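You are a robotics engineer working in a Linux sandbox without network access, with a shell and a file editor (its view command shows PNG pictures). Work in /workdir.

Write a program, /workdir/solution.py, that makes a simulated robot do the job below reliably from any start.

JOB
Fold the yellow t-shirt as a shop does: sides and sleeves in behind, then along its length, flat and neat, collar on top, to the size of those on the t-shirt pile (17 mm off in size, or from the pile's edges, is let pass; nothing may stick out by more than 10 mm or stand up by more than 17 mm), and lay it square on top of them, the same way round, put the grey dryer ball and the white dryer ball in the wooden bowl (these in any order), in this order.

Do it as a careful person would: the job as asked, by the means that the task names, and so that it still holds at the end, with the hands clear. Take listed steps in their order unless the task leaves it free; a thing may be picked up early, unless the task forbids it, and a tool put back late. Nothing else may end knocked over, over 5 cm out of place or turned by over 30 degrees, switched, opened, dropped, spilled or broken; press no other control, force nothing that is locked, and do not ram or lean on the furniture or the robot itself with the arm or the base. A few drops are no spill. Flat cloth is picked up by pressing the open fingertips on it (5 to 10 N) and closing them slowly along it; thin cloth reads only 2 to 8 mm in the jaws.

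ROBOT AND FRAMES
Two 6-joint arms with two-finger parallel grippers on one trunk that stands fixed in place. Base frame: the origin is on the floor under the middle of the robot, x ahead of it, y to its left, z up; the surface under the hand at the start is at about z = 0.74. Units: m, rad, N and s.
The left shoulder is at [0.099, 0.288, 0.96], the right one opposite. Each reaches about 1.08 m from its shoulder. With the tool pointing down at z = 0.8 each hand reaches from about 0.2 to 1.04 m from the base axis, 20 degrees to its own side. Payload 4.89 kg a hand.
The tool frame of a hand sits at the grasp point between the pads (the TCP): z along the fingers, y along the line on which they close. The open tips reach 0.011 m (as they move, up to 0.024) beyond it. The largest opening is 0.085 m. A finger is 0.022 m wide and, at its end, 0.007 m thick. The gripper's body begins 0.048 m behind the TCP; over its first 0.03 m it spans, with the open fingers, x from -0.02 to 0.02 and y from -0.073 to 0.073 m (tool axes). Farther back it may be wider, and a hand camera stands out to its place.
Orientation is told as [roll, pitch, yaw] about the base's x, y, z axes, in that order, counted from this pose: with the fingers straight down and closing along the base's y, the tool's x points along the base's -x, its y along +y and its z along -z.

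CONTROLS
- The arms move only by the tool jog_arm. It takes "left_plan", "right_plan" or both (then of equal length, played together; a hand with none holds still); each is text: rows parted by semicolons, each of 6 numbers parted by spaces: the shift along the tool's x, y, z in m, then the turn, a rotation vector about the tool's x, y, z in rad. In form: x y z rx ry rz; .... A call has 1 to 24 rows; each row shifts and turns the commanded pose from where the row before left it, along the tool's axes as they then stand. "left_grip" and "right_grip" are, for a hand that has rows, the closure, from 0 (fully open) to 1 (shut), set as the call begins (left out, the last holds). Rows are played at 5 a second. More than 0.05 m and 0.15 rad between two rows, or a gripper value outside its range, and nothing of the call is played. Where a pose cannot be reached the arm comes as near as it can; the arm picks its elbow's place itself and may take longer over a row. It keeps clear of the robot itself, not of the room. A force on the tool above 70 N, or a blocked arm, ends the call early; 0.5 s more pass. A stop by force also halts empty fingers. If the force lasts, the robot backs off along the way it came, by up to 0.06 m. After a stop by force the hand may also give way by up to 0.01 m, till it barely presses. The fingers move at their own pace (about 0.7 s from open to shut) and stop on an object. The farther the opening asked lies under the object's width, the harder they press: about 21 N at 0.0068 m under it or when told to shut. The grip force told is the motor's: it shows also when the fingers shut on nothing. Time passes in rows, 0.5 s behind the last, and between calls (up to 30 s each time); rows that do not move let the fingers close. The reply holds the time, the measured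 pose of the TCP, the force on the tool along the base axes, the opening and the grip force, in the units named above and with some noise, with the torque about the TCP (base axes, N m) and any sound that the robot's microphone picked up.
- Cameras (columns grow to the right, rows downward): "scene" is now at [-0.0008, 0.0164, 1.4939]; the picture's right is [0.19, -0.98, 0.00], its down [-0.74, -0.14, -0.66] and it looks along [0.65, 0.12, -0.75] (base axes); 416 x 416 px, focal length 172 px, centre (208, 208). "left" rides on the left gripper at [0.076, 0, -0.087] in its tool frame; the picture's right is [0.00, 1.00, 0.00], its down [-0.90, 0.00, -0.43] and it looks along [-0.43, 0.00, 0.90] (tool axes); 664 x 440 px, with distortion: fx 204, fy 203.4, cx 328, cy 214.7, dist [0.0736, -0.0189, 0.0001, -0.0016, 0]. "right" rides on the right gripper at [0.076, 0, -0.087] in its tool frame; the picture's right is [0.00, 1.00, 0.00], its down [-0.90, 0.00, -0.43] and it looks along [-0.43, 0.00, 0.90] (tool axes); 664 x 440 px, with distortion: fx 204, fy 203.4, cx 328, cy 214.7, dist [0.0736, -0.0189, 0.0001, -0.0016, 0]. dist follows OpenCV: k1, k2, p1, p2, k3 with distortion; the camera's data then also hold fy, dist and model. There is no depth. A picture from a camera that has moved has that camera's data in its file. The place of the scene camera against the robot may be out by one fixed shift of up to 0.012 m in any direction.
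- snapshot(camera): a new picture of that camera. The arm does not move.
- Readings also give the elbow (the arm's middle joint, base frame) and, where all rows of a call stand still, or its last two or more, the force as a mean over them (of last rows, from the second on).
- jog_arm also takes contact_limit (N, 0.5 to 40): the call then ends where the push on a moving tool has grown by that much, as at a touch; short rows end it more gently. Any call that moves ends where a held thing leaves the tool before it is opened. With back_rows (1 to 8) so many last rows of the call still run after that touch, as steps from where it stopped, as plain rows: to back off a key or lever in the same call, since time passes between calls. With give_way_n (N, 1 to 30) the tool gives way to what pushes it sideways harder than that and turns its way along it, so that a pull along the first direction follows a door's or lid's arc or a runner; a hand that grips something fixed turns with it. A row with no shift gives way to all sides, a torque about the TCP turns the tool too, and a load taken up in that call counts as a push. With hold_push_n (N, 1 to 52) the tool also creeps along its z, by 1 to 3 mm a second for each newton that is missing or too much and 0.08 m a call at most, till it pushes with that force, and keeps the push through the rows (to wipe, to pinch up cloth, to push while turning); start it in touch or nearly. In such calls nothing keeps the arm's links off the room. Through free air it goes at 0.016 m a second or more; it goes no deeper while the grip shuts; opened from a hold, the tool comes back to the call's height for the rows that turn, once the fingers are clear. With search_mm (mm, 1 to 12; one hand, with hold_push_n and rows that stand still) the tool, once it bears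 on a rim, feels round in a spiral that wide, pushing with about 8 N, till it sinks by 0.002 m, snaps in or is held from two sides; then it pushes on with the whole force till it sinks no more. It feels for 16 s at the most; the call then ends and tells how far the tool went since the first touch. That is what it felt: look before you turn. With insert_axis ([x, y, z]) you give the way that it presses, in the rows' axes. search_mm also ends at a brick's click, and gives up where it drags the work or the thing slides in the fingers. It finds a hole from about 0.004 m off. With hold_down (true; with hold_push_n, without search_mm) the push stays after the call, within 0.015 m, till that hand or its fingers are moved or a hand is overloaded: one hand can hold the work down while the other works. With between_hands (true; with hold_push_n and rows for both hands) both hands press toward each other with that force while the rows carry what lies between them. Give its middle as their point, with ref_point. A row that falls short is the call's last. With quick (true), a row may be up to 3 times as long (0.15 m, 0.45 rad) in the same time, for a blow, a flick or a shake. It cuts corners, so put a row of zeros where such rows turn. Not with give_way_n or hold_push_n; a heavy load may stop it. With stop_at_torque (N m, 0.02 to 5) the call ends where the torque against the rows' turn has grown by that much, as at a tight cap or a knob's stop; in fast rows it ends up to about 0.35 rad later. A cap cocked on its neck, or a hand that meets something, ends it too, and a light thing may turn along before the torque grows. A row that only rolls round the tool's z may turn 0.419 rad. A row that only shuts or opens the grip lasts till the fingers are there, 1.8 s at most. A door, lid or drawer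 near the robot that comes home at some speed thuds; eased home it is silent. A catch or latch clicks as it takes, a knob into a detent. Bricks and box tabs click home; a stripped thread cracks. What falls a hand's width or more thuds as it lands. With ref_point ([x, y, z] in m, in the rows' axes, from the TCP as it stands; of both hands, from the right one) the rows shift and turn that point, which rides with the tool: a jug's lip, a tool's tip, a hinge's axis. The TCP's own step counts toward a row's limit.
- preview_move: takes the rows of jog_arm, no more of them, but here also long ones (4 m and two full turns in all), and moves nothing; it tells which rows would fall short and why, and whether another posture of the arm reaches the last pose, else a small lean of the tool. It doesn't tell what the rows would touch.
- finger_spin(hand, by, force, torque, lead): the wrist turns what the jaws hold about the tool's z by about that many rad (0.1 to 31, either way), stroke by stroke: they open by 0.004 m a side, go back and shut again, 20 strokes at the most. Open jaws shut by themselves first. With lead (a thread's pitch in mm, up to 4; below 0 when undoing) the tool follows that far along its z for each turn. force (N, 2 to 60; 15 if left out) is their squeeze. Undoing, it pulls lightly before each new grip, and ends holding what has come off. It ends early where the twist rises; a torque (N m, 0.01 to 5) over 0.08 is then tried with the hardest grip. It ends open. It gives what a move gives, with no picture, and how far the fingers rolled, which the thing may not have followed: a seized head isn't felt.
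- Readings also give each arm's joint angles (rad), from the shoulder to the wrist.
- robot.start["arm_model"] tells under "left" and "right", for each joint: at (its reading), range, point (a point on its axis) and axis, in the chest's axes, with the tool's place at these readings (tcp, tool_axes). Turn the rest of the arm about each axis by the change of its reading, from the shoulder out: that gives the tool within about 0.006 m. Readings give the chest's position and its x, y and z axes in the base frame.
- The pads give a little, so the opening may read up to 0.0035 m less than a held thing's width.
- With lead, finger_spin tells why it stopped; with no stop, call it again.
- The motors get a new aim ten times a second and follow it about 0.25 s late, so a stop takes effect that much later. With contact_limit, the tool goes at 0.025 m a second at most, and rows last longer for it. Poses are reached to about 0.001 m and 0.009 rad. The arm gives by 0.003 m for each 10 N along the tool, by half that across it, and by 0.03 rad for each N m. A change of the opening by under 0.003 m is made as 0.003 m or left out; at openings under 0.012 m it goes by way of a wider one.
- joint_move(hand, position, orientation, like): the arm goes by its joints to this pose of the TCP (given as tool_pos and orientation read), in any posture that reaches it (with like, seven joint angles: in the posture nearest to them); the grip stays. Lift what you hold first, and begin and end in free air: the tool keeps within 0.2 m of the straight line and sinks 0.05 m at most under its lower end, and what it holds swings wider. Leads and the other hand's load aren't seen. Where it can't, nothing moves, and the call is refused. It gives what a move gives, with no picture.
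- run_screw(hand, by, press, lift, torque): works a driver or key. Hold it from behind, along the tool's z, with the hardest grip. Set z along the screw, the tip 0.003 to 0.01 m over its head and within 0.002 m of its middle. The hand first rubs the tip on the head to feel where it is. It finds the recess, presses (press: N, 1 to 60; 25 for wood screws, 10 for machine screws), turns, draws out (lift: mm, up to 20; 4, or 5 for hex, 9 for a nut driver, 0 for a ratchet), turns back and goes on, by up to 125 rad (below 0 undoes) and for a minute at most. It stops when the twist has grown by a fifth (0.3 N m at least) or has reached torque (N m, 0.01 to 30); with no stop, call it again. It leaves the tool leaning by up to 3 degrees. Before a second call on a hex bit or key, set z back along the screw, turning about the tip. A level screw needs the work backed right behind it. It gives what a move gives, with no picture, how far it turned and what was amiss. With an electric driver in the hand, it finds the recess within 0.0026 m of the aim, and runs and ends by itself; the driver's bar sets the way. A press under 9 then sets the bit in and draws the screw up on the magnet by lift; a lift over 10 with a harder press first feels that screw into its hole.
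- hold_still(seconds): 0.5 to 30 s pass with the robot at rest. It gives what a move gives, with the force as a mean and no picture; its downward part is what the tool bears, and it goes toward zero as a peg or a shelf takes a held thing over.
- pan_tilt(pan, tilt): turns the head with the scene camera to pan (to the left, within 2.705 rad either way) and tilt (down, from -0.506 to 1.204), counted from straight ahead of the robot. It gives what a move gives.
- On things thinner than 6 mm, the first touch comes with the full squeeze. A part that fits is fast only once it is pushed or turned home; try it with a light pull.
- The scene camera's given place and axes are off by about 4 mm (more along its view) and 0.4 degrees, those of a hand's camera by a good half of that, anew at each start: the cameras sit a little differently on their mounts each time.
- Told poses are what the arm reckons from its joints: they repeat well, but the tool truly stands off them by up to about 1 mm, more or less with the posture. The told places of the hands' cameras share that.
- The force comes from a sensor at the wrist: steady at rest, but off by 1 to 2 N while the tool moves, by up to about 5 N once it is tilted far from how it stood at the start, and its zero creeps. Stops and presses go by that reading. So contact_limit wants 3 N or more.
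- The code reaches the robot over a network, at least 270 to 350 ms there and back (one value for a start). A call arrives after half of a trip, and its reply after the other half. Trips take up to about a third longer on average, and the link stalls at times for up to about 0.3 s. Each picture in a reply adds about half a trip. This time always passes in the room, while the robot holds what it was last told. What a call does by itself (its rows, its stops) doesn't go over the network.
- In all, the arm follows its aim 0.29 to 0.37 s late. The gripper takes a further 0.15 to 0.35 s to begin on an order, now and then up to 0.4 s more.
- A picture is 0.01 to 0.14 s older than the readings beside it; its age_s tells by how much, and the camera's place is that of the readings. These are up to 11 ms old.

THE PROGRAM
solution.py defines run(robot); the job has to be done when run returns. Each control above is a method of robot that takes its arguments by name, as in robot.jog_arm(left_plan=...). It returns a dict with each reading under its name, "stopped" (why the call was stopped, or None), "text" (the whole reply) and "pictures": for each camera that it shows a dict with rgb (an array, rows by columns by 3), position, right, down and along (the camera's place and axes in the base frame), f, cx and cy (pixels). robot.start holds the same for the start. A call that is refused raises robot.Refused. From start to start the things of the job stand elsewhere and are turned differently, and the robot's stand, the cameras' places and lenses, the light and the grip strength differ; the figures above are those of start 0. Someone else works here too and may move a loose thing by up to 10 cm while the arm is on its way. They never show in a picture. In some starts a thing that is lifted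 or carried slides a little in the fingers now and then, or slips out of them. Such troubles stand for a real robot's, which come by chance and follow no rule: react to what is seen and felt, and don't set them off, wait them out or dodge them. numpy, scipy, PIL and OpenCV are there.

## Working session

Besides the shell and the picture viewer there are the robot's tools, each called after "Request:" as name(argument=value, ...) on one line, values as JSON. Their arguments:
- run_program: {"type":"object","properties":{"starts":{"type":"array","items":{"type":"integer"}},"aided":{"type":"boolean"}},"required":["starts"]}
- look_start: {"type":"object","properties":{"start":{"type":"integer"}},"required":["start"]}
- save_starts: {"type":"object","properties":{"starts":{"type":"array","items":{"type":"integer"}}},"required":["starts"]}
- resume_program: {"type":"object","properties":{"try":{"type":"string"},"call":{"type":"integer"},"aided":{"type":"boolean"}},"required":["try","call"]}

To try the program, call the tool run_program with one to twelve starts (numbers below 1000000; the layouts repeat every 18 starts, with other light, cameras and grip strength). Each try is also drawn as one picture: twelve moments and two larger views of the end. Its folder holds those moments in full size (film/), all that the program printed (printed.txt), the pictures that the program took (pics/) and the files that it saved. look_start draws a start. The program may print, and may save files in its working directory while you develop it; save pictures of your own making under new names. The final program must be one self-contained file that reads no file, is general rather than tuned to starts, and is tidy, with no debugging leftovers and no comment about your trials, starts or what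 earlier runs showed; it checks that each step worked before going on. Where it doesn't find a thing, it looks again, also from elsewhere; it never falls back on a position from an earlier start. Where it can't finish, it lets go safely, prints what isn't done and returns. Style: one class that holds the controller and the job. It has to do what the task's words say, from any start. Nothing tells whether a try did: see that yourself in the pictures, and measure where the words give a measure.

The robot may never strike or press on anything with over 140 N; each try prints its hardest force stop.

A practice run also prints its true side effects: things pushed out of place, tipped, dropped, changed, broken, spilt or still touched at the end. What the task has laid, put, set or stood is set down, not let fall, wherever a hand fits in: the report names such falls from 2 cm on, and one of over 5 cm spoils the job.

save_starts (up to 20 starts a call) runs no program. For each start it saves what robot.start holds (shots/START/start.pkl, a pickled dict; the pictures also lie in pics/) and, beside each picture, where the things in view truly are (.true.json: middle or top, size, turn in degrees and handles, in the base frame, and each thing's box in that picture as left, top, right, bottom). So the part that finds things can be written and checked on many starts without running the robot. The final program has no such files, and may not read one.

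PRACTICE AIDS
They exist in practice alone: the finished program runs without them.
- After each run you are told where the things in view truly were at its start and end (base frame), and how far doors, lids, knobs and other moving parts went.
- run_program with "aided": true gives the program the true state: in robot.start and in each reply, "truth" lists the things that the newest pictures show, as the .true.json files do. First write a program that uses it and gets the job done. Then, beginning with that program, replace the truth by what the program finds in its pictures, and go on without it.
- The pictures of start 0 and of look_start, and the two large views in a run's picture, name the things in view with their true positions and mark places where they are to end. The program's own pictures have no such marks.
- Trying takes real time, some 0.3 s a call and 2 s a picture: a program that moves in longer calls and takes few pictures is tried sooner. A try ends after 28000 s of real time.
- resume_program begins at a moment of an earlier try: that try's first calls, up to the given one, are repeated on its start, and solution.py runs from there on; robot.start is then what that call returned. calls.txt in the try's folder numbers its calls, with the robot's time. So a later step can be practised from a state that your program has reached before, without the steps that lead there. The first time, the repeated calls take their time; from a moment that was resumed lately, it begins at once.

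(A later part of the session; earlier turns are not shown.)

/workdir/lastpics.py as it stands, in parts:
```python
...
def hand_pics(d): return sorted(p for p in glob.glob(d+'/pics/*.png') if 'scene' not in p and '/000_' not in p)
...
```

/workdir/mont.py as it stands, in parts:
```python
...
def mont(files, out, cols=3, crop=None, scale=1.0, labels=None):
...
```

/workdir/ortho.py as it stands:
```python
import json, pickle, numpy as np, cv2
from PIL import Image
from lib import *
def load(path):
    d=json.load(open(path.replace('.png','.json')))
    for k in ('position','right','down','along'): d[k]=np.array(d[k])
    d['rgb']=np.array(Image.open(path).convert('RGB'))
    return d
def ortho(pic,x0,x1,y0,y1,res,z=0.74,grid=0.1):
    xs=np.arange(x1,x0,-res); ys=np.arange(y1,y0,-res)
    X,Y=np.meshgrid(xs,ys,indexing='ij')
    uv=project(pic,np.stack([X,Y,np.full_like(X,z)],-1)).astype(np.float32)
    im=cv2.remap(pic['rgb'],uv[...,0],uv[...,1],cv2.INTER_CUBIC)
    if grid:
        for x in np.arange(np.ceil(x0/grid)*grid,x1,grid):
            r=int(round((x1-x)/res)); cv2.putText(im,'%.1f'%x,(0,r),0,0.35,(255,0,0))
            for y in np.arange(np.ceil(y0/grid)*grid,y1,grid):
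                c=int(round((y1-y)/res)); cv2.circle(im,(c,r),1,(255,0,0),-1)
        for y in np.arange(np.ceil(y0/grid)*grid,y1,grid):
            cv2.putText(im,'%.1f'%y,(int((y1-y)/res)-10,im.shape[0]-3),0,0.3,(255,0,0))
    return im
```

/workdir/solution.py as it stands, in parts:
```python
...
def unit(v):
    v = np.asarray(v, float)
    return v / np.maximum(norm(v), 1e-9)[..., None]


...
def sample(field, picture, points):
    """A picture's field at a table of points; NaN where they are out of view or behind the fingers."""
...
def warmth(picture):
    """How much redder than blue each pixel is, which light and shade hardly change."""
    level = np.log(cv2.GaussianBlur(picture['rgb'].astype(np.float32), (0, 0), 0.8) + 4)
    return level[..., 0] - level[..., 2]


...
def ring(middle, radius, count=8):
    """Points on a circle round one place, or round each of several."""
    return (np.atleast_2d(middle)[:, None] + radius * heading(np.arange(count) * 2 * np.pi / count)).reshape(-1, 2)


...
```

```bash
cd /workdir; export OMP_NUM_THREADS=1 OPENBLAS_NUM_THREADS=1; cat seen2.py rel.py; cat seen.py | head -40
```

```text
from seen import *
# seen2.py RUN starts stages res cols half [go]: as seen.py, counted from the flat shirt of a given go
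def seen_go(d,go):
    L=open(d+'/log.txt').read().split('\n'); out=[]; last=None; zeros=[]; fit=None
    for l in L:
        m=re.findall(r'PIC#(\d+)',l)
        if m: last=int(m[0])
        if l=='SEEN': out.append(last)
        if l.startswith('fit'): fit=len(out)-1
        if l.startswith('first moved'): zeros.append(fit)
    return out,zeros[go]
def marks(d,go):
    "picture numbers: flat, first side, strip, packet, on pile..."
    L=open(d+'/log.txt').read().split('\n'); goes=[]; last=None; fit=None; seenk=None; prev=''
    for l in L:
        m=re.findall(r'PIC#(\d+)',l)
        if m: last=int(m[0])
        if l=='SEEN': seenk=last
        if l.startswith('fit'): fit=seenk
        if l.startswith('first moved'): goes.append([fit,seenk])
        if goes and l.startswith('box') and len(goes[-1])<4 and seenk not in goes[-1] and seenk==last: goes[-1].append(seenk)
        if l.startswith('beyond'): goes[-1].append(seenk)
    return goes[go] if go<len(goes) else []
if __name__=='__main__':
    run=sys.argv[1]; ims=[];L=[]; res=float(sys.argv[4]); half=float(sys.argv[6])
    for s in eval(sys.argv[2]):
        s,go=s if isinstance(s,tuple) else (s,0)
        d=f'runs/{run}_start{s}'; P=marks(d,go); H=hand_pics(d)
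        for st in eval(sys.argv[3]):
            if st>=len(P) or not P: ims.append(np.zeros((10,10,3),np.uint8)); L.append(''); continue
            k=P[st]
            ims.append(on_pile(H[k],*pile_at(d,k),half,res) if st>=4 or st<0 else crop(H[k],half,res)); L.append('%d/%d stage %d'%(s,go,st))
    mont(ims,'v/a.png',cols=int(sys.argv[5]),labels=L)
import sys,re,numpy as np
run=sys.argv[1]
for s in eval(sys.argv[2]):
    L=open(f'runs/{run}_start{s}/log.txt').read().split('\n'); print('==',s); c=None; last=None; t=0
    for l in L:
        m=re.match(r'\[\d+\] t (\S+)',l)
        if m: t=m[1]
        if 'stopped' in l and 'o0.085' in l: print('    stop at',t,l[-95:])
        if 'shirt top' in l: c=np.array(eval(l.split('corners ')[1])); top=float(l.split()[2])
        if 'folded blue' in l and c is not None:
            b=np.array(eval(l[l.index('['):l.index(']')+1]))[:2]; a=np.radians(float(l.split()[-1])+90); A=np.array([[np.cos(a),np.sin(a)],[-np.sin(a),np.cos(a)]])
            r=(c[:,:2]-b)@A.T
            if np.abs(r.mean(0)).max()<0.06:
                o=[r[np.argmax(r@d)] for d in ([1,1],[1,-1],[-1,-1],[-1,1])]
                line='blue %s %.0f top %.0f mid %s corners %s'%(b,np.degrees(a),(top-0.782)*1000,(r.mean(0)*1000).round(),(np.array(o)*1000).round().astype(int).tolist())
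                if line!=last: print(t,line)
                last=line
import sys
from stereo import *
# seen.py RUN starts stages res cols half : stage 0 = flat shirt, 1 first side, 2 strip, 3 packet, 4 on pile ...
def seen(d):
    L=open(d+'/log.txt').read().split('\n'); out=[]; last=None; zero=0
    for l in L:
        m=re.findall(r'PIC#(\d+)',l)
        if m: last=int(m[0])
        if l=='SEEN': out.append(last)
        if l.startswith('fit'): zero=len(out)-1
    return out,zero
def pile_at(d,k):
    t=open(d+'/log.txt').read(); e=t.find('PIC#%d '%(k+1)); t=t[:e] if e>0 else t
    m=re.findall(r'folded blue t-shirt \[([^\]]*)\] (\S+)',t)[-1]
    return np.array(eval(m[0]))[:2],np.radians(float(m[1])+90)
def on_pile(path,mid,ang,half,res,z=0.797):
    pic=load(path); u=np.array([np.cos(ang),np.sin(ang)]); v=np.array([-u[1],u[0]]); s=np.arange(half,-half,-res)
    P=mid+s[:,None,None]*u+s[None,:,None]*v
    uv=project(pic,np.dstack([P,np.full(P.shape[:2],z)])).astype(np.float32)
    im=cv2.remap(pic['rgb'],uv[...,0],uv[...,1],cv2.INTER_CUBIC); c=half/res
    for a,b,col in ((0.1145,0.0945,(255,0,0)),):
        for sx in (1,-1):
            for sy in (1,-1):
                p=(int(c+sy*b/res),int(c+sx*a/res)); cv2.line(im,p,(p[0]-sy*25,p[1]),col); cv2.line(im,p,(p[0],p[1]-sx*25),col)
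    return im
if __name__=='__main__':
    run=sys.argv[1]; ims=[];L=[]; res=float(sys.argv[4]); half=float(sys.argv[6])
    for s in eval(sys.argv[2]):
        d=f'runs/{run}_start{s}'; P,z=seen(d); H=hand_pics(d)
        for st in eval(sys.argv[3]):
            if z+st>=len(P): ims.append(np.zeros((10,10,3),np.uint8)); L.append(''); continue
            k=P[z+st]
            ims.append(on_pile(H[k],*pile_at(d,k),half,res) if st>=4 else crop(H[k],half,res)); L.append('%d stage %d'%(s,st))
    mont(ims,'v/a.png',cols=int(sys.argv[5]),labels=L)
```

```bash
cd /workdir; export OMP_NUM_THREADS=1 OPENBLAS_NUM_THREADS=1; python3 seen2.py 026 '[(115,1),121,133,(139,1),113,125,143,110,109,114,119,120]' '[-1]' 0.0007 4 0.15
```

```text
(no output)
```

View /workdir/v/a.png

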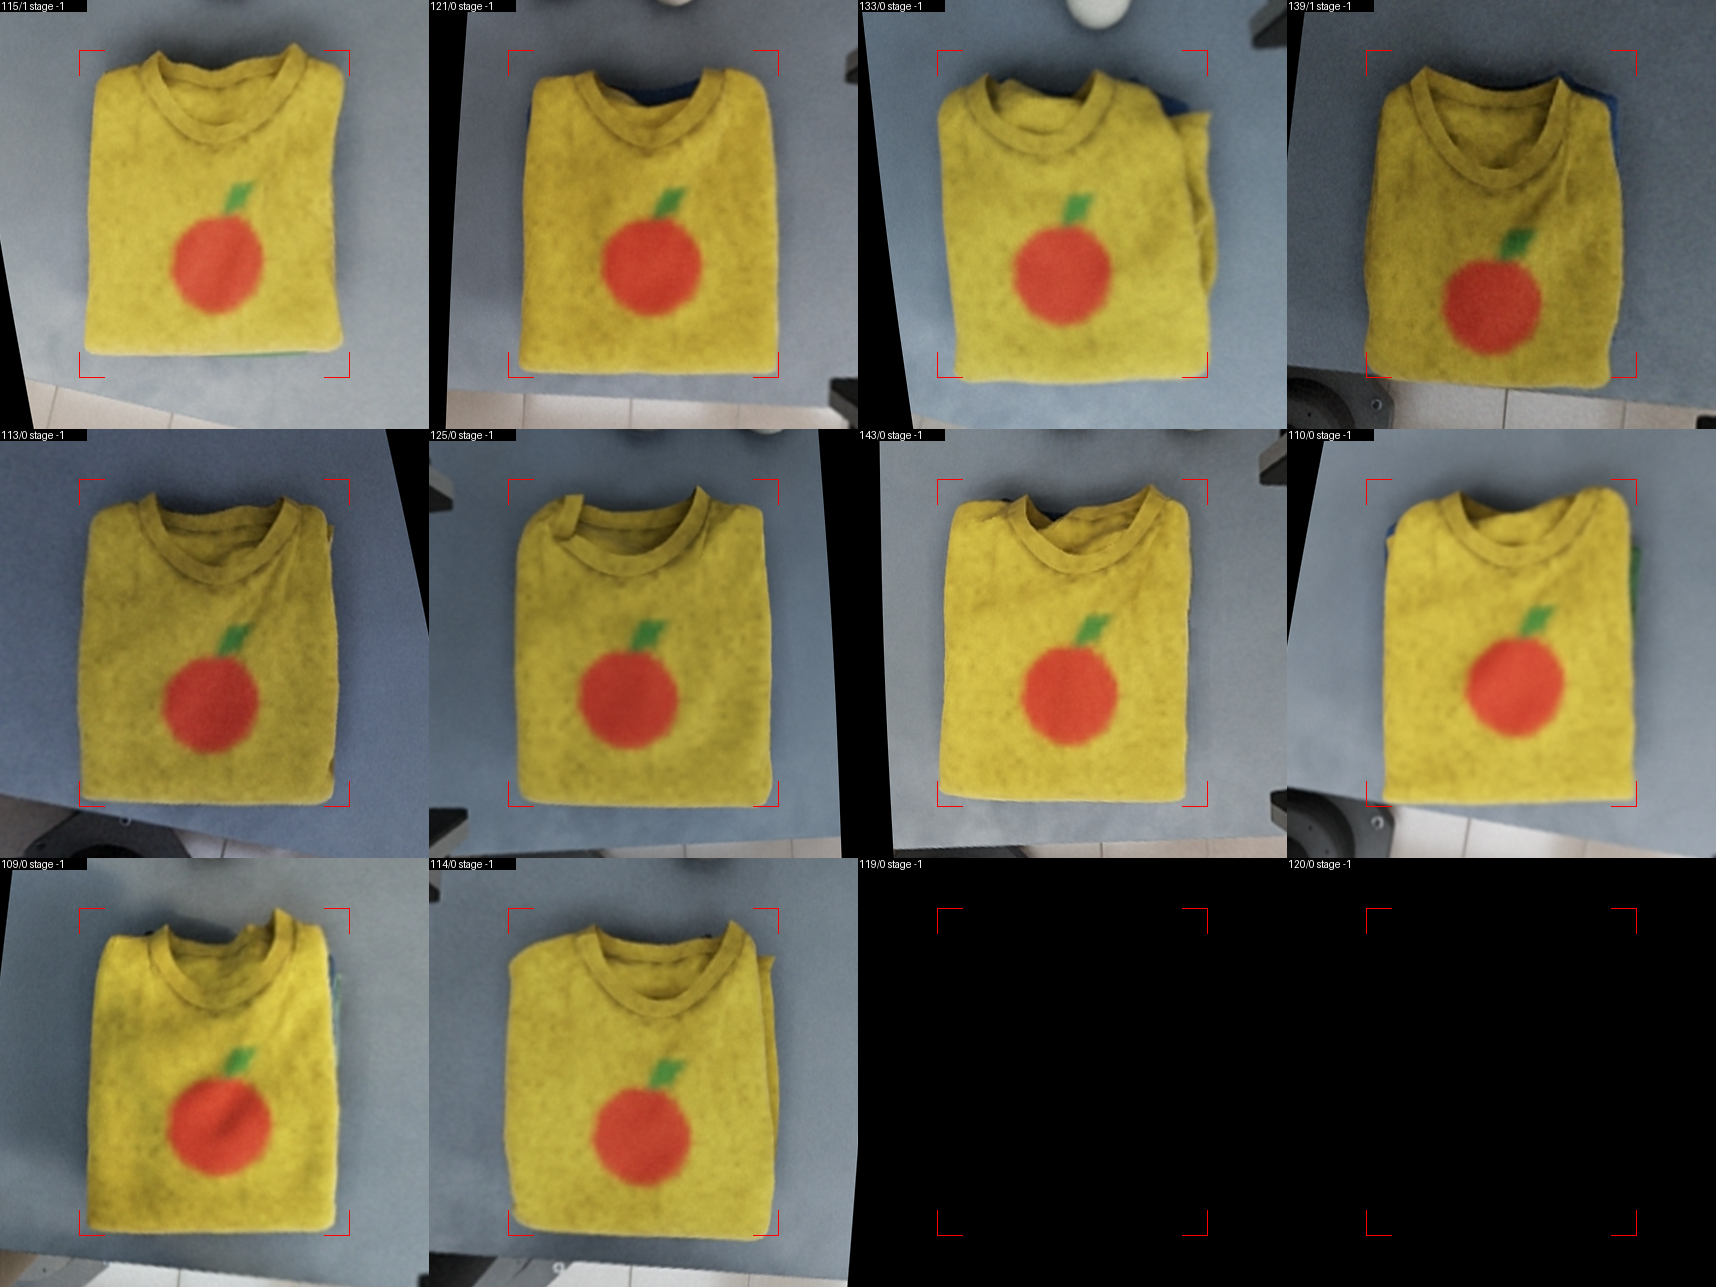

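```bash
cd /workdir; grep -n -v '^       shirt top' runs/026_start109/log.txt | awk -F: '$1>0' | grep -n -A200 'CHECK 0.0370' | cut -d- -f2- | cut -c1-200 | grep -v 'blue t-shirt' | sed -n 1,95p
```

```text
281:305:CHECK 0.0370 / 0.0410 ok
306:[2799] t 293.3 n6 o0.085  |l [0.687, 0.461, 0.872, 0.0, 0.12, 0.0] F-0.3 w0.085 |r [0.6, -0.15, 0.99, 0.0, 0.0, 0.0] F-0.1 w0.0846
307:  PIC#24 left
309:       grey dryer ball [0.563, -0.36, 0.765]
310:       white dryer ball [0.664, -0.361, 0.765]
311:       wooden bowl [0.628, 0.461, 0.763]
313:[2805] t 296.1 n5 o0.085  |l [0.565, 0.369, 1.232, 0.0, 0.12, 0.0] F-0.3 w0.085 |r [0.565, -0.15, 0.99, 0.0, 0.0, 0.0] F0.2 w0.0846
314:  PIC#25 left
316:       grey dryer ball [0.563, -0.36, 0.765]
317:       white dryer ball [0.664, -0.361, 0.765]
319:[2810] t 298.7 n4 o0.085  |l [0.563, 0.224, 0.99, 0.0, 0.0, 0.0] F0.7 w0.085 |r [0.563, -0.276, 1.234, 0.0, 0.12, 0.0] F-0.2 w0.0846
320:  PIC#26 right
322:       grey dryer ball [0.563, -0.36, 0.765]
323:       white dryer ball [0.664, -0.361, 0.765]
324:       wooden bowl [0.628, 0.461, 0.763]
325:SURVEY [[0.205, -0.7], [0.965, 0.79]] {'bowl': [0.627, 0.459], 'pile': [0.367, -0.384], 'first ball': [0.666, -0.368], 'second ball': [0.567, -0.365]}
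326:[2817] t 301.5 n5 o0.085  |l [0.6, 0.15, 0.99, 0.0, 0.0, 0.0] F0.4 w0.085 |r [0.666, -0.368, 0.871, 0.0, 0.0, 0.0] F0.2 w0.0846
327:  PIC#27 right
329:       grey dryer ball [0.563, -0.36, 0.765]
330:       white dryer ball [0.664, -0.361, 0.765]
332:       wooden bowl [0.628, 0.461, 0.763]
333:[2821] t 303.4 n2 o0.085  |r [0.666, -0.363, 0.805, 0.0, 0.0, 0.0] F0.5 w0.0846
334:[2826] t 306.2 n3 o0.085  |r [0.666, -0.363, 0.761, 0.0, 0.0, 0.0] F0.4 w0.0846
335:[2831] t 308.9 n4 o0.040  |r [0.666, -0.363, 0.75, 0.0, 0.0, 0.0] F1.1 w0.0515
336:[2834] t 310.7 n4 o0.040  |r [0.666, -0.363, 0.86, 0.0, 0.0, 0.0] F-0.5 w0.0511
337:[2837] t 312.7 n2 o0.040  |l [0.6, 0.24, 0.99, 0.0, 0.0, 0.0] F-0.1 w0.0398 |r [0.625, -0.26, 0.86, 0.0, 0.0, 0.0] F-0.3 w0.0511
338:[2840] t 314.3 n2 o0.040  |r [0.625, -0.26, 0.805, 0.0, 0.0, 0.0] F-0.1 w0.0511
339:[2847] t 317.8 n6 o0.040 stopped in row 6 (right hand): the force on the tool changed by as much as was asked; the  |r [0.624, -0.259, 0.749, 0.003, -0.002, -0.002] F1.9 w0.0511
340:touch -0.0007 stopped in row 6 (right hand): the force on the tool changed by as much as was asked; the commanded pose now lies on the row's line, as far along as the tool got
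341:[2851] t 320.0 n4 o0.060  |r [0.624, -0.259, 0.753, 0.003, -0.002, -0.002] F0.6 w0.0605
342:[2854] t 321.9 n4 o0.060  |r [0.624, -0.259, 0.863, 0.003, -0.002, -0.002] F-0.8 w0.0605
343:[2858] t 324.1 n6 o0.085  |l [0.625, -0.26, 0.871, 0.0, 0.0, 0.0] F-0.3 w0.0846 |r [0.6, -0.6, 0.99, 0.0, 0.0, 0.0] F-0.1 w0.085
344:  PIC#28 left
346:       grey dryer ball [0.563, -0.36, 0.765]
347:       white dryer ball [0.623, -0.259, 0.765]
349:[2862] t 326.1 n2 o0.085  |l [0.621, -0.261, 0.805, 0.0, 0.0, 0.0] F0.5 w0.0846
350:[2866] t 328.9 n3 o0.085  |l [0.621, -0.261, 0.761, 0.0, 0.0, 0.0] F0.8 w0.0846
351:[2869] t 331.3 n4 o0.040  |l [0.621, -0.261, 0.75, 0.0, 0.0, 0.0] F0.7 w0.0511
352:[2873] t 333.1 n4 o0.040  |l [0.621, -0.261, 0.86, 0.0, 0.0, 0.0] F-0.9 w0.0511
353:[2879] t 335.8 n7 o0.040  |l [0.683, 0.435, 0.901, -0.393, 0.104, -0.06] F-0.2 w0.0499 |r [0.6, -0.15, 0.99, 0.0, 0.0, 0.0] F0.0 w0.0398
354:  PIC#29 left
356:       grey dryer ball [0.563, -0.36, 0.765]
357:       white dryer ball [0.687, 0.433, 0.916]
358:       wooden bowl [0.628, 0.461, 0.763]
360:bowl [0.62666143 0.46098143] inside [] offset 0.024000000000000004
361:[2887] t 338.0 n3 o0.040  |l [0.651, 0.463, 0.866, 0.072, 0.0, 0.0] F-0.2 w0.0499 |r [0.6, -0.15, 0.99, 0.0, 0.0, 0.0] F-0.1 w0.0398
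362:[2890] t 339.5 n2 o0.040  |l [0.651, 0.463, 0.811, 0.072, 0.0, 0.0] F0.2 w0.0499
363:[2895] t 343.0 n6 o0.040 stopped in row 6 (left hand): the force on the tool changed by as much as was asked; the c |l [0.65, 0.463, 0.756, 0.072, -0.0, 0.003] F1.4 w0.0499
364:touch 0.0003 stopped in row 6 (left hand): the force on the tool changed by as much as was asked; the commanded pose now lies on the row's line, as far along as the tool got
365:[2898] t 345.0 n4 o0.060  |l [0.65, 0.463, 0.76, 0.072, -0.0, 0.003] F0.7 w0.0605
366:[2900] t 346.9 n4 o0.060  |l [0.65, 0.463, 0.87, 0.072, -0.0, 0.003] F-0.2 w0.0605
367:[2904] t 349.6 n8 o0.085  |l [0.569, -0.368, 0.869, -1.047, -0.125, 0.217] F-0.7 w0.085 |r [0.569, -0.6, 0.99, 0.0, 0.0, 0.0] F0.1 w0.085
368:  PIC#30 left
370:       grey dryer ball [0.563, -0.36, 0.765]
371:       white dryer ball [0.653, 0.464, 0.771]
373:[2911] t 352.9 n8 o0.085  |l [0.653, 0.405, 0.872, -1.178, 0.06, -0.104] F-0.4 w0.085 |r [0.6, -0.15, 0.99, 0.0, 0.0, 0.0] F0.2 w0.085
374:  PIC#31 left
376:       grey dryer ball [0.563, -0.36, 0.765]
377:       white dryer ball [0.653, 0.464, 0.771]
378:       wooden bowl [0.628, 0.461, 0.763]
380:[2915] t 355.6 n5 o0.085  |l [0.565, 0.369, 1.232, 0.0, 0.12, 0.0] F-0.4 w0.085 |r [0.565, -0.15, 0.99, 0.0, 0.0, 0.0] F-0.2 w0.085
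381:  PIC#32 left
383:       grey dryer ball [0.563, -0.36, 0.765]
384:       white dryer ball [0.653, 0.464, 0.771]
386:[2920] t 358.0 n4 o0.085  |l [0.563, 0.224, 0.99, 0.0, 0.0, 0.0] F0.4 w0.085 |r [0.563, -0.276, 1.234, 0.0, 0.12, 0.0] F0.2 w0.085
387:  PIC#33 right
389:       grey dryer ball [0.563, -0.36, 0.765]
390:       white dryer ball [0.653, 0.464, 0.771]
391:       wooden bowl [0.628, 0.461, 0.763]
392:SURVEY [[0.205, -0.7], [0.965, 0.79]] {'pile': [0.367, -0.384], 'bowl': [0.627, 0.461], 'first ball': [0.567, -0.365]}
393:[2926] t 362.0 n7 o0.085  |l [0.57, -0.369, 0.869, -1.047, -0.125, 0.217] F-0.6 w0.085 |r [0.57, -0.6, 0.99, 0.0, 0.0, 0.0] F0.0 w0.085
394:  PIC#34 left
396:       grey dryer ball [0.563, -0.36, 0.765]
397:       white dryer ball [0.653, 0.464, 0.771]
399:[2932] t 366.2 n8 o0.085  |l [0.653, 0.405, 0.872, -1.178, 0.06, -0.104] F0.4 w0.085 |r [0.6, -0.15, 0.99, 0.0, 0.0, 0.0] F-0.3 w0.085
400:  PIC#35 left
402:       grey dryer ball [0.563, -0.36, 0.765]
403:       white dryer ball [0.653, 0.464, 0.771]
404:       wooden bowl [0.628, 0.461, 0.763]
406:[2937] t 368.8 n5 o0.085  |l [0.565, 0.369, 1.232, 0.0, 0.12, 0.0] F0.3 w0.085 |r [0.565, -0.15, 0.99, 0.0, 0.0, 0.0] F0.0 w0.085
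407:  PIC#36 left
409:       grey dryer ball [0.563, -0.36, 0.765]
410:       white dryer ball [0.653, 0.464, 0.771]
412:[2941] t 371.2 n4 o0.085  |l [0.563, 0.224, 0.99, 0.0, 0.0, 0.0] F-0.6 w0.085 |r [0.563, -0.276, 1.234, 0.0, 0.12, 0.0] F-0.3 w0.085
413:  PIC#37 right
415:       grey dryer ball [0.563, -0.36, 0.765]
416:       white dryer ball [0.653, 0.464, 0.771]
417:       wooden bowl [0.628, 0.461, 0.763]
418:SURVEY [[0.205, -0.7], [0.965, 0.79]] {'pile': [0.367, -0.384], 'bowl': [0.627, 0.461], 'first ball': [0.566, -0.364]}
419:[2947] t 375.3 n7 o0.085  |l [0.568, -0.368, 0.869, -1.047, -0.125, 0.217] F-0.1 w0.085 |r [0.568, -0.6, 0.99, 0.0, 0.0, 0.0] F0.3 w0.085
420:  PIC#38 left
422:       grey dryer ball [0.563, -0.36, 0.765]
423:       white dryer ball [0.653, 0.464, 0.771]
425:[2954] t 379.5 n8 o0.085  |l [0.654, 0.405, 0.872, -1.178, 0.06, -0.104] F-0.3 w0.085 |r [0.6, -0.15, 0.99, 0.0, 0.0, 0.0] F0.3 w0.085
426:  PIC#39 left
```

```bash
cd /workdir; export OMP_NUM_THREADS=1 OPENBLAS_NUM_THREADS=1; cat mont.py | head -20; python3 - <<'E'
from seen import *
H=hand_pics('runs/026_start109')
mont([load(H[k])['rgb'] for k in (27,28,30,33)],'v/a.png',cols=2,labels=['27','28','30','33'])
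E
tail -1 runs/026_start109/log.txt
```

```text
import sys
from PIL import Image, ImageDraw
def mont(files, out, cols=3, crop=None, scale=1.0, labels=None):
    ims=[]
    for i,f in enumerate(files):
        im=Image.open(f).convert('RGB') if isinstance(f,str) else Image.fromarray(f)
        if crop: im=im.crop(crop)
        if scale!=1: im=im.resize((int(im.width*scale),int(im.height*scale)),Image.LANCZOS)
        lab=labels[i] if labels else (f.replace('runs/','').replace('pics/','').replace('.png','') if isinstance(f,str) else '')
        d=ImageDraw.Draw(im); d.rectangle((0,0,6*len(lab)+2,11),fill=(0,0,0)); d.text((1,0),lab,fill=(255,255,255))
        ims.append(im)
    w=max(i.width for i in ims);h=max(i.height for i in ims)
    cols=min(cols,len(ims))
    W=Image.new('RGB',(w*cols,h*((len(ims)+cols-1)//cols)))
    for i,im in enumerate(ims): W.paste(im,(w*(i%cols),h*(i//cols)))
    W.save(out)
if __name__=='__main__':
    a=sys.argv[1:]; kw={}
    while '=' in a[0]:
        k,v=a.pop(0).split('='); kw[k]=eval(v)
END {'left': array([1.014, 1.   , 0.999]), 'right': array([1.032, 1.   , 0.983])}
```

View /workdir/v/a.png

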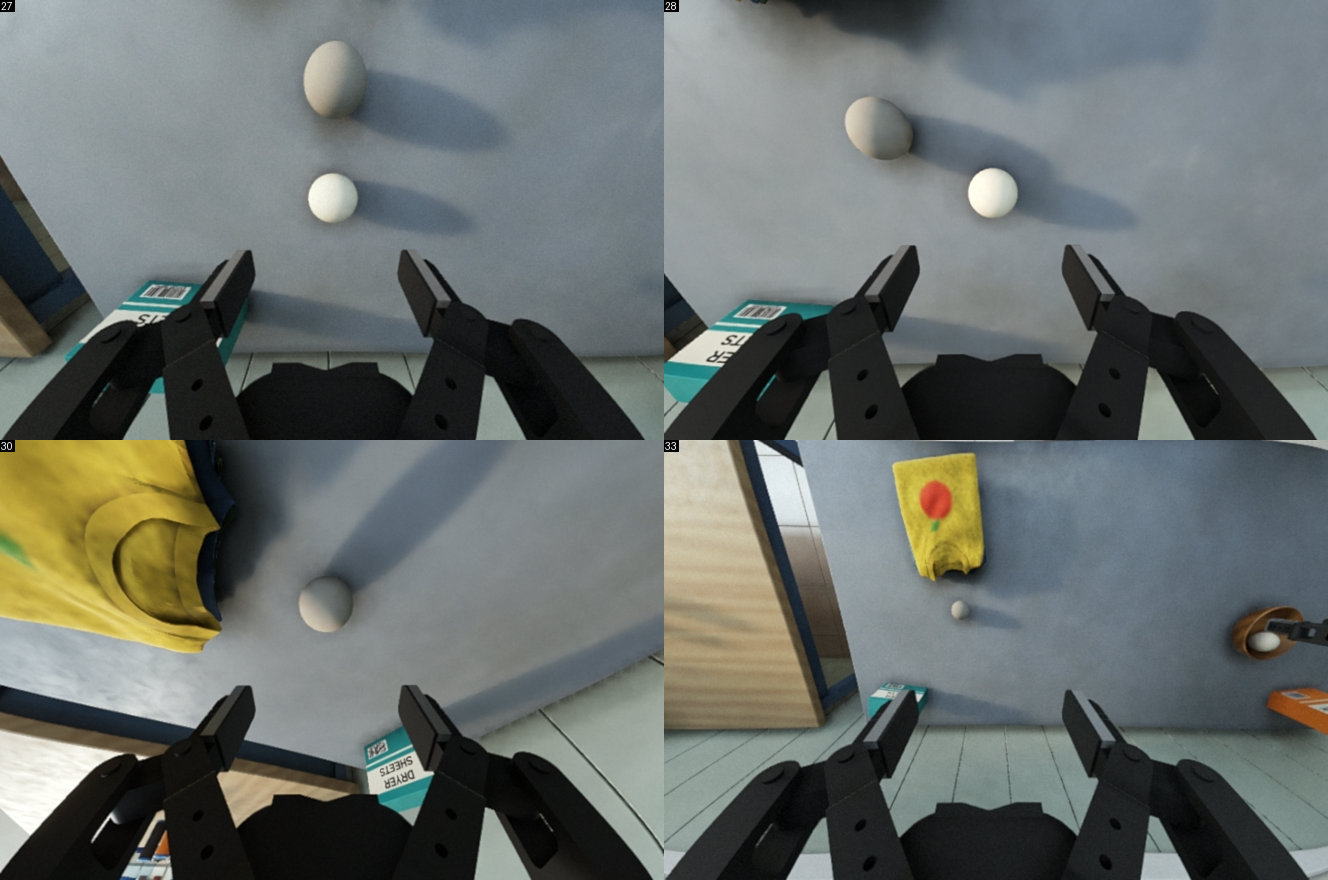

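```bash
cd /workdir; export OMP_NUM_THREADS=1 OPENBLAS_NUM_THREADS=1; cat inbowl.py | head -40; cat lastpics.py | head -20; python3 - <<'E'
from seen import *
exec(open('solution.py').read())
H=hand_pics('runs/026_start109')
ims=[]
for k,p in ((27,[0.563,-0.36]),(28,[0.563,-0.36]),(30,[0.563,-0.36]),(33,[0.563,-0.36])):
    pic=load(H[k]); pic={**pic,**{a:np.array(pic[a]) for a in ('position','right','down','along')}}
    w=warmth(pic); c=np.r_[p,0.765]; n=unit(c-pic['position']); f=unit(np.cross(n,[1.,0,0])); sp=ring([0,0],0.025,16)@np.stack([f,np.cross(n,f)])
    print(k); 
    for s in (0.65,1.35): print(sample(w,pic,(c+sp*s)[None])[0].round(2))
    lv=np.log(pic['rgb'].mean(2)+4)
    for s in (0.8,1.2): print(sample(lv,pic,(c+sp*s)[None])[0].round(2))
    ims.append(cv2.applyColorMap(np.uint8(np.clip((w+0.5)*300,0,255)),cv2.COLORMAP_JET)[...,::-1].copy())
mont(ims,'v/a.png',cols=2)
E
```

```text
import pickle,re,glob,sys
exec(open('solution.py').read())
from ortho import load
from lastpics import hand_pics
from mont import mont
class R: start=pickle.load(open('shots/17/start.pkl','rb'))
c=ShirtJob(R); c.bounds=np.array([[0.2,-1.0],[1.3,0.6]])
ims=[];Ls=[]
for f in sorted(glob.glob('runs/0*/log.txt')):
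    d=f[:-8]; T=open(f).read()
    if "inside" not in T: continue
    H=hand_pics(d); bowl=None
    for m in re.finditer(r'PIC#(\d+) (\w+)\n((?:      .*\n)*)',T):
        k=int(m[1]); b=re.findall(r'wooden bowl (\[.*\])',m[3]); balls=[np.array(eval(x)) for x in re.findall(r'dryer ball (\[.*\])',m[3])]
        if b: bowl=np.array(eval(b[0]))
        if bowl is None or k>=len(H): continue
        ins=[x for x in balls if norm(x[:2]-bowl[:2])<0.06 and x[2]<0.79]
        if not ins: continue
        pic=load(H[k]); pic={**pic,**{a:np.array(pic[a]) for a in ('position','right','down','along')}}
        if pic['position'][2]>1.06 or norm(pic['position'][:2]-bowl[:2])>0.15: continue
        found=c.balls_in(pic,bowl[:2],0.05,True)
        ok=len(found)==len(ins)
        print(d[5:],k,len(ins),len(found),[round(min(norm(x.middle-y[:2]) for y in ins),4) for x in found],'' if ok else 'BAD')
        if not ok or len(ins)==2 and len(ims)<12:
            u,v=project(pic,bowl).astype(int); ims.append(cv2.resize(pic['rgb'][max(v-80,0):v+80,u-80:u+80],None,fx=2,fy=2)); Ls.append('%s %d %d/%d'%(d[5:],k,len(found),len(ins)))
mont(ims,'v/a.png',cols=5,labels=Ls)
import sys,glob,re
from ortho import *; from mont import mont
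def dirs(run): return sorted(glob.glob(f'runs/{run}_*'),key=lambda d:int(re.findall(r'\d+',d)[-1]))
def hand_pics(d): return sorted(p for p in glob.glob(d+'/pics/*.png') if 'scene' not in p and '/000_' not in p)
def crop(path,half=0.3,res=0.0015):
    pic=load(path); m=yellow(pic['rgb'])
    if m.sum()<10: return np.zeros((int(2*half/res),)*2+(3,),np.uint8)
    v,u=np.nonzero(m); P=on_plane(pic,np.c_[u,v][::7],0.745); c=(P.max(0)+P.min(0))/2
    return ortho(pic,c[0]-half,c[0]+half,c[1]-half,c[1]+half,res,0.745)
if __name__=='__main__':
    k=int(sys.argv[2]); D=dirs(sys.argv[1])
    mont([crop(hand_pics(d)[k]) for d in D],'v/a.png',cols=4,labels=[d[5:] for d in D])
27
[ 0.13  0.12  0.11  0.09  0.07  0.01 -0.07 -0.07 -0.08 -0.05 -0.04 -0.03
  0.04  0.16  0.17  0.15]
[-0.08 -0.08 -0.09 -0.07 -0.08 -0.09 -0.1  -0.1  -0.24 -0.25 -0.24  0.02
  0.04  0.   -0.05 -0.07]
[5.29 5.31 5.28 5.24 5.14 4.91 4.73 4.67 4.55 4.44 4.4  4.36 4.39 4.84
 5.09 5.22]
[4.85 4.9  4.93 4.92 4.89 4.92 4.9  4.86 4.59 4.41 4.16 4.27 4.46 4.57
 4.68 4.76]
28
[ 0.13  0.12  0.1   0.06 -0.02 -0.03 -0.04 -0.03  0.02  0.04  0.05  0.08
  0.06  0.02  0.09  0.11]
[-0.04 -0.03 -0.03 -0.04 -0.03 -0.05 -0.06 -0.15 -0.21 -0.18  0.01  0.02
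  0.   -0.03 -0.04 -0.05]
[5.24 5.28 5.24 5.13 4.91 4.78 4.63 4.52 4.46 4.37 4.4  4.4  4.4  4.48
 4.93 5.15]
[5.03 5.02 4.99 4.94 4.92 4.82 4.73 4.39 4.15 4.1  4.47 4.72 4.79 4.94
 5.   5.02]
30
[ 0.14  0.13  0.13  0.11  0.04 -0.05 -0.04 -0.04 -0.04 -0.02 -0.01 -0.01
 -0.    0.04  0.13  0.14]
[-0.04 -0.03 -0.03 -0.05 -0.03 -0.04 -0.06 -0.2  -0.22 -0.21  0.01 -0.
 -0.02 -0.03 -0.05 -0.04]
[5.23 5.24 5.23 5.14 4.99 4.73 4.66 4.56 4.48 4.38 4.33 4.33 4.38 4.56
 5.   5.17]
[4.97 4.94 4.92 4.85 4.77 4.68 4.57 4.22 4.09 4.1  4.55 4.72 4.77 4.88
 4.93 4.92]
33
[ 0.11  0.1   0.09  0.07  0.02 -0.05 -0.1  -0.09 -0.08 -0.07 -0.06 -0.04
  0.    0.07  0.11  0.11]
[-0.07 -0.07 -0.09 -0.08 -0.09 -0.09 -0.1  -0.13 -0.21 -0.26 -0.17 -0.03
 -0.02 -0.01 -0.01 -0.03]
[5.26 5.26 5.24 5.12 4.91 4.75 4.65 4.56 4.48 4.48 4.49 4.48 4.54 4.85
 5.1  5.21]
[4.88 4.82 4.8  4.79 4.79 4.82 4.78 4.71 4.54 4.42 4.31 4.45 4.49 4.71
 4.97 4.99]
```

View /workdir/v/a.png

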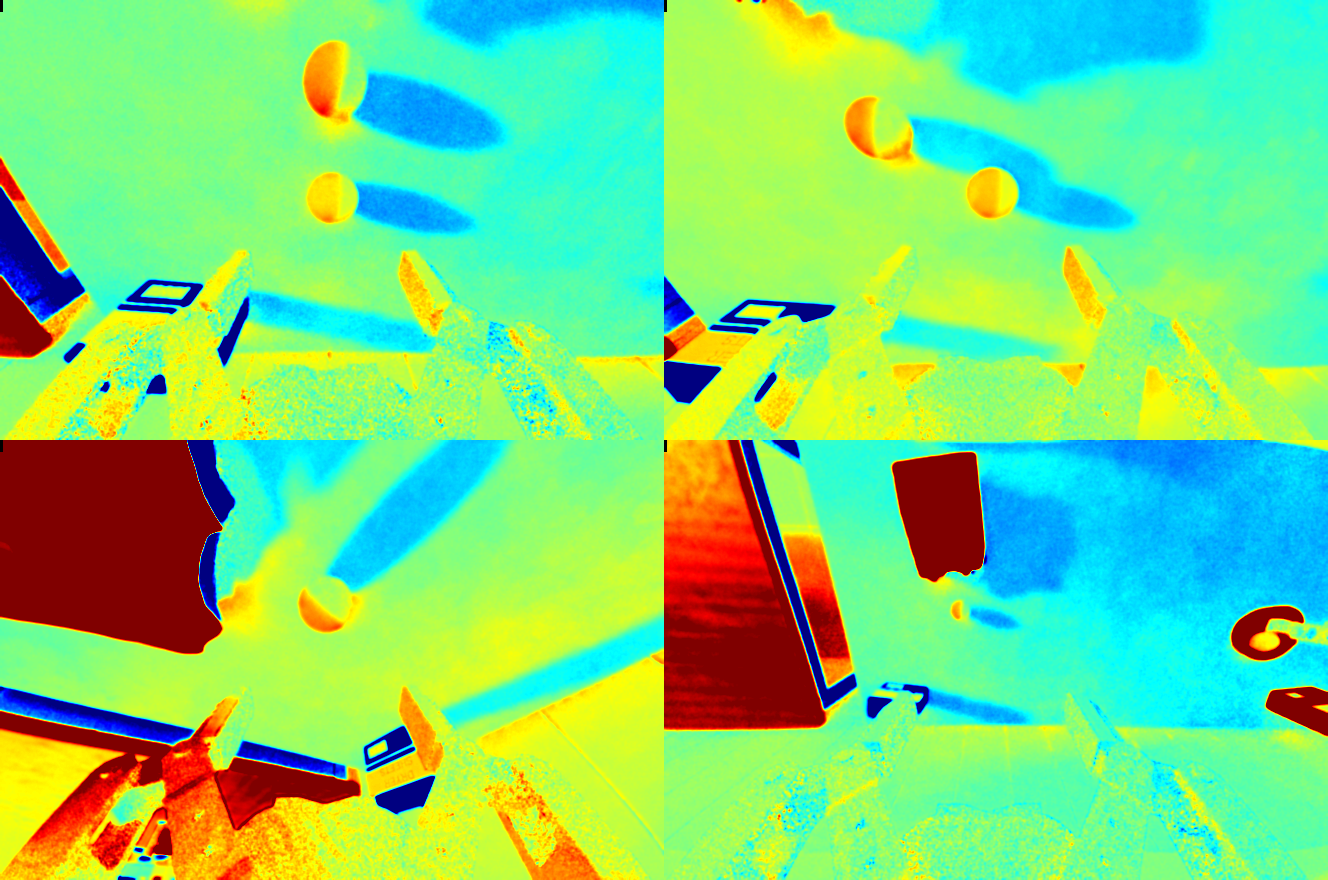

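```bash
cd /workdir; nproc; ls shots | sort -n | tr '\n' ' '; ls shots/0 shots/0/pics; head -c 900 shots/0/pics/000_right.true.json
```

```text
2
0 1 2 3 4 5 6 7 8 9 10 11 12 13 14 15 16 17 shots/0:
pics
start.pkl

shots/0/pics:
000_left.json
000_left.png
000_left.true.json
000_right.json
000_right.png
000_right.true.json
000_scene.json
000_scene.png
000_scene.true.json
{"time_s": 0.0, "things": [{"name": "yellow t-shirt", "centre": [0.494, 0.42, 0.766], "corners": [[0.603, 0.341, 0.747], [0.515, 0.532, 0.748], [0.379, 0.442, 0.745], [0.441, 0.334, 0.771]], "top_z": 0.813, "own_corners": [[0.513, 0.415, 0.741], [0.472, 0.468, 0.741], [0.446, 0.502, 0.745], [0.568, 0.355, 0.741]], "lies_open": 0.24, "neck": [0.48, 0.534, 0.741], "box": [559, 34, 714, 190]}, {"name": "grey dryer ball", "centre": [0.778, -0.198, 0.765], "size": [0.052, 0.049, 0.049], "yaw": -91.0, "tilt": 0, "foot_top_z": [0.74, 0.789], "box": [269, 254, 293, 278]}, {"name": "bowl", "top": [0.662, 0.4, 0.746], "size": [0.086, 0.086], "yaw": -110.0}, {"name": "white dryer ball", "centre": [0.672, -0.347, 0.765], "size": [0.052, 0.049, 0.049], "yaw": -103.0, "tilt": 0, "foot_top_z": [0.74, 0.789], "box": [183, 211, 215, 237]}, {"name": "folded blue t-shirt", "centre": [0.473, -0.317, 0.771],
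```

Request:
save_starts(starts=[300,301,302,303,304,305,306,307,308,309,310,311,312,313,314,315,316,317,318,319])

```text
shots/300: start.pkl, pics/000_scene.true.json, pics/000_right.true.json, pics/000_left.true.json
shots/301: start.pkl, pics/000_scene.true.json, pics/000_right.true.json, pics/000_left.true.json
shots/302: start.pkl, pics/000_scene.true.json, pics/000_right.true.json, pics/000_left.true.json
shots/303: start.pkl, pics/000_scene.true.json, pics/000_right.true.json, pics/000_left.true.json
shots/304: start.pkl, pics/000_scene.true.json, pics/000_right.true.json, pics/000_left.true.json
shots/305: start.pkl, pics/000_scene.true.json, pics/000_right.true.json, pics/000_left.true.json
shots/306: start.pkl, pics/000_scene.true.json, pics/000_right.true.json, pics/000_left.true.json
shots/307: start.pkl, pics/000_scene.true.json, pics/000_right.true.json, pics/000_left.true.json
shots/308: start.pkl, pics/000_scene.true.json, pics/000_right.true.json, pics/000_left.true.json
shots/309: start.pkl, pics/000_scene.true.json, pics/000_right.true.json, pics/000_left.true.json
shots/310: start.pkl, pics/000_scene.true.json, pics/000_right.true.json, pics/000_left.true.json
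shots/311: start.pkl, pics/000_scene.true.json, pics/000_right.true.json, pics/000_left.true.json
shots/312: start.pkl, pics/000_scene.true.json, pics/000_right.true.json, pics/000_left.true.json
shots/313: start.pkl, pics/000_scene.true.json, pics/000_right.true.json, pics/000_left.true.json
shots/314: start.pkl, pics/000_scene.true.json, pics/000_right.true.json, pics/000_left.true.json
shots/315: start.pkl, pics/000_scene.true.json, pics/000_right.true.json, pics/000_left.true.json
shots/316: start.pkl, pics/000_scene.true.json, pics/000_right.true.json, pics/000_left.true.json
shots/317: start.pkl, pics/000_scene.true.json, pics/000_right.true.json, pics/000_left.true.json
shots/318: start.pkl, pics/000_scene.true.json, pics/000_right.true.json, pics/000_left.true.json
shots/319: start.pkl, pics/000_scene.true.json, pics/000_right.true.json, pics/000_left.true.json
```

Request:
save_starts(starts=[320,321,322,323,324,325,326,327,328,329,330,331,332,333,334,335,336,337,338,339])

```text
shots/320: start.pkl, pics/000_scene.true.json, pics/000_right.true.json, pics/000_left.true.json
shots/321: start.pkl, pics/000_scene.true.json, pics/000_right.true.json, pics/000_left.true.json
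shots/322: start.pkl, pics/000_scene.true.json, pics/000_right.true.json, pics/000_left.true.json
shots/323: start.pkl, pics/000_scene.true.json, pics/000_right.true.json, pics/000_left.true.json
shots/324: start.pkl, pics/000_scene.true.json, pics/000_right.true.json, pics/000_left.true.json
shots/325: start.pkl, pics/000_scene.true.json, pics/000_right.true.json, pics/000_left.true.json
shots/326: start.pkl, pics/000_scene.true.json, pics/000_right.true.json, pics/000_left.true.json
shots/327: start.pkl, pics/000_scene.true.json, pics/000_right.true.json, pics/000_left.true.json
shots/328: start.pkl, pics/000_scene.true.json, pics/000_right.true.json, pics/000_left.true.json
shots/329: start.pkl, pics/000_scene.true.json, pics/000_right.true.json, pics/000_left.true.json
shots/330: start.pkl, pics/000_scene.true.json, pics/000_right.true.json, pics/000_left.true.json
shots/331: start.pkl, pics/000_scene.true.json, pics/000_right.true.json, pics/000_left.true.json
shots/332: start.pkl, pics/000_scene.true.json, pics/000_right.true.json, pics/000_left.true.json
shots/333: start.pkl, pics/000_scene.true.json, pics/000_right.true.json, pics/000_left.true.json
shots/334: start.pkl, pics/000_scene.true.json, pics/000_right.true.json, pics/000_left.true.json
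shots/335: start.pkl, pics/000_scene.true.json, pics/000_right.true.json, pics/000_left.true.json
shots/336: start.pkl, pics/000_scene.true.json, pics/000_right.true.json, pics/000_left.true.json
shots/337: start.pkl, pics/000_scene.true.json, pics/000_right.true.json, pics/000_left.true.json
shots/338: start.pkl, pics/000_scene.true.json, pics/000_right.true.json, pics/000_left.true.json
shots/339: start.pkl, pics/000_scene.true.json, pics/000_right.true.json, pics/000_left.true.json
```

Request:
save_starts(starts=[340,341,342,343,344,345,346,347,348,349,350,351,352,353,354,355,356,357,358,359])

```text
shots/340: start.pkl, pics/000_scene.true.json, pics/000_right.true.json, pics/000_left.true.json
shots/341: start.pkl, pics/000_scene.true.json, pics/000_right.true.json, pics/000_left.true.json
shots/342: start.pkl, pics/000_scene.true.json, pics/000_right.true.json, pics/000_left.true.json
shots/343: start.pkl, pics/000_scene.true.json, pics/000_right.true.json, pics/000_left.true.json
shots/344: start.pkl, pics/000_scene.true.json, pics/000_right.true.json, pics/000_left.true.json
shots/345: start.pkl, pics/000_scene.true.json, pics/000_right.true.json, pics/000_left.true.json
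shots/346: start.pkl, pics/000_scene.true.json, pics/000_right.true.json, pics/000_left.true.json
shots/347: start.pkl, pics/000_scene.true.json, pics/000_right.true.json, pics/000_left.true.json
shots/348: start.pkl, pics/000_scene.true.json, pics/000_right.true.json, pics/000_left.true.json
shots/349: start.pkl, pics/000_scene.true.json, pics/000_right.true.json, pics/000_left.true.json
shots/350: start.pkl, pics/000_scene.true.json, pics/000_right.true.json, pics/000_left.true.json
shots/351: start.pkl, pics/000_scene.true.json, pics/000_right.true.json, pics/000_left.true.json
shots/352: start.pkl, pics/000_scene.true.json, pics/000_right.true.json, pics/000_left.true.json
shots/353: start.pkl, pics/000_scene.true.json, pics/000_right.true.json, pics/000_left.true.json
shots/354: start.pkl, pics/000_scene.true.json, pics/000_right.true.json, pics/000_left.true.json
shots/355: start.pkl, pics/000_scene.true.json, pics/000_right.true.json, pics/000_left.true.json
shots/356: start.pkl, pics/000_scene.true.json, pics/000_right.true.json, pics/000_left.true.json
shots/357: start.pkl, pics/000_scene.true.json, pics/000_right.true.json, pics/000_left.true.json
shots/358: start.pkl, pics/000_scene.true.json, pics/000_right.true.json, pics/000_left.true.json
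shots/359: start.pkl, pics/000_scene.true.json, pics/000_right.true.json, pics/000_left.true.json
```

Request:
save_starts(starts=[360,361,362,363,364,365,366,367,368,369,370,371,372,373,374,375,376,377,378,379])

```text
shots/360: start.pkl, pics/000_scene.true.json, pics/000_right.true.json, pics/000_left.true.json
shots/361: start.pkl, pics/000_scene.true.json, pics/000_right.true.json, pics/000_left.true.json
shots/362: start.pkl, pics/000_scene.true.json, pics/000_right.true.json, pics/000_left.true.json
shots/363: start.pkl, pics/000_scene.true.json, pics/000_right.true.json, pics/000_left.true.json
shots/364: start.pkl, pics/000_scene.true.json, pics/000_right.true.json, pics/000_left.true.json
shots/365: start.pkl, pics/000_scene.true.json, pics/000_right.true.json, pics/000_left.true.json
shots/366: start.pkl, pics/000_scene.true.json, pics/000_right.true.json, pics/000_left.true.json
shots/367: start.pkl, pics/000_scene.true.json, pics/000_right.true.json, pics/000_left.true.json
shots/368: start.pkl, pics/000_scene.true.json, pics/000_right.true.json, pics/000_left.true.json
shots/369: start.pkl, pics/000_scene.true.json, pics/000_right.true.json, pics/000_left.true.json
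shots/370: start.pkl, pics/000_scene.true.json, pics/000_right.true.json, pics/000_left.true.json
shots/371: start.pkl, pics/000_scene.true.json, pics/000_right.true.json, pics/000_left.true.json
shots/372: start.pkl, pics/000_scene.true.json, pics/000_right.true.json, pics/000_left.true.json
shots/373: start.pkl, pics/000_scene.true.json, pics/000_right.true.json, pics/000_left.true.json
shots/374: start.pkl, pics/000_scene.true.json, pics/000_right.true.json, pics/000_left.true.json
shots/375: start.pkl, pics/000_scene.true.json, pics/000_right.true.json, pics/000_left.true.json
shots/376: start.pkl, pics/000_scene.true.json, pics/000_right.true.json, pics/000_left.true.json
shots/377: start.pkl, pics/000_scene.true.json, pics/000_right.true.json, pics/000_left.true.json
shots/378: start.pkl, pics/000_scene.true.json, pics/000_right.true.json, pics/000_left.true.json
shots/379: start.pkl, pics/000_scene.true.json, pics/000_right.true.json, pics/000_left.true.json
```

```bash
cd /workdir; export OMP_NUM_THREADS=1 OPENBLAS_NUM_THREADS=1; cat src/x_layouts.py | cut -c1-400; python3 - <<'E'
from mont import mont
mont([f'shots/{n}/pics/000_right.png' for n in range(300,380)],'v/a.png',cols=10,scale=0.3,labels=[str(n) for n in range(300,380)])
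E
```

```text
LAYOUTS = {(494, 420): (0, 0.3, 0.03, (0.662, 0.4), (0.473, -0.317, 0.0), [(0.778, -0.198), (0.672, -0.347)]), (354, 384): (1, 0.19, 0.03, (0.628, 0.461), (0.367, -0.388, 6), [(0.479, -0.232), (0.608, -0.27)]), (611, 424): (2, 0.44, -0.02, (0.843, 0.452), (0.606, -0.427, 6.0), [(0.925, -0.195), (0.864, -0.4)]), (321, 374): (3, 0.19, -0.07, (0.542, 0.274), (0.379, -0.399, 2.0), [(0.693, -0.32), (0.
```

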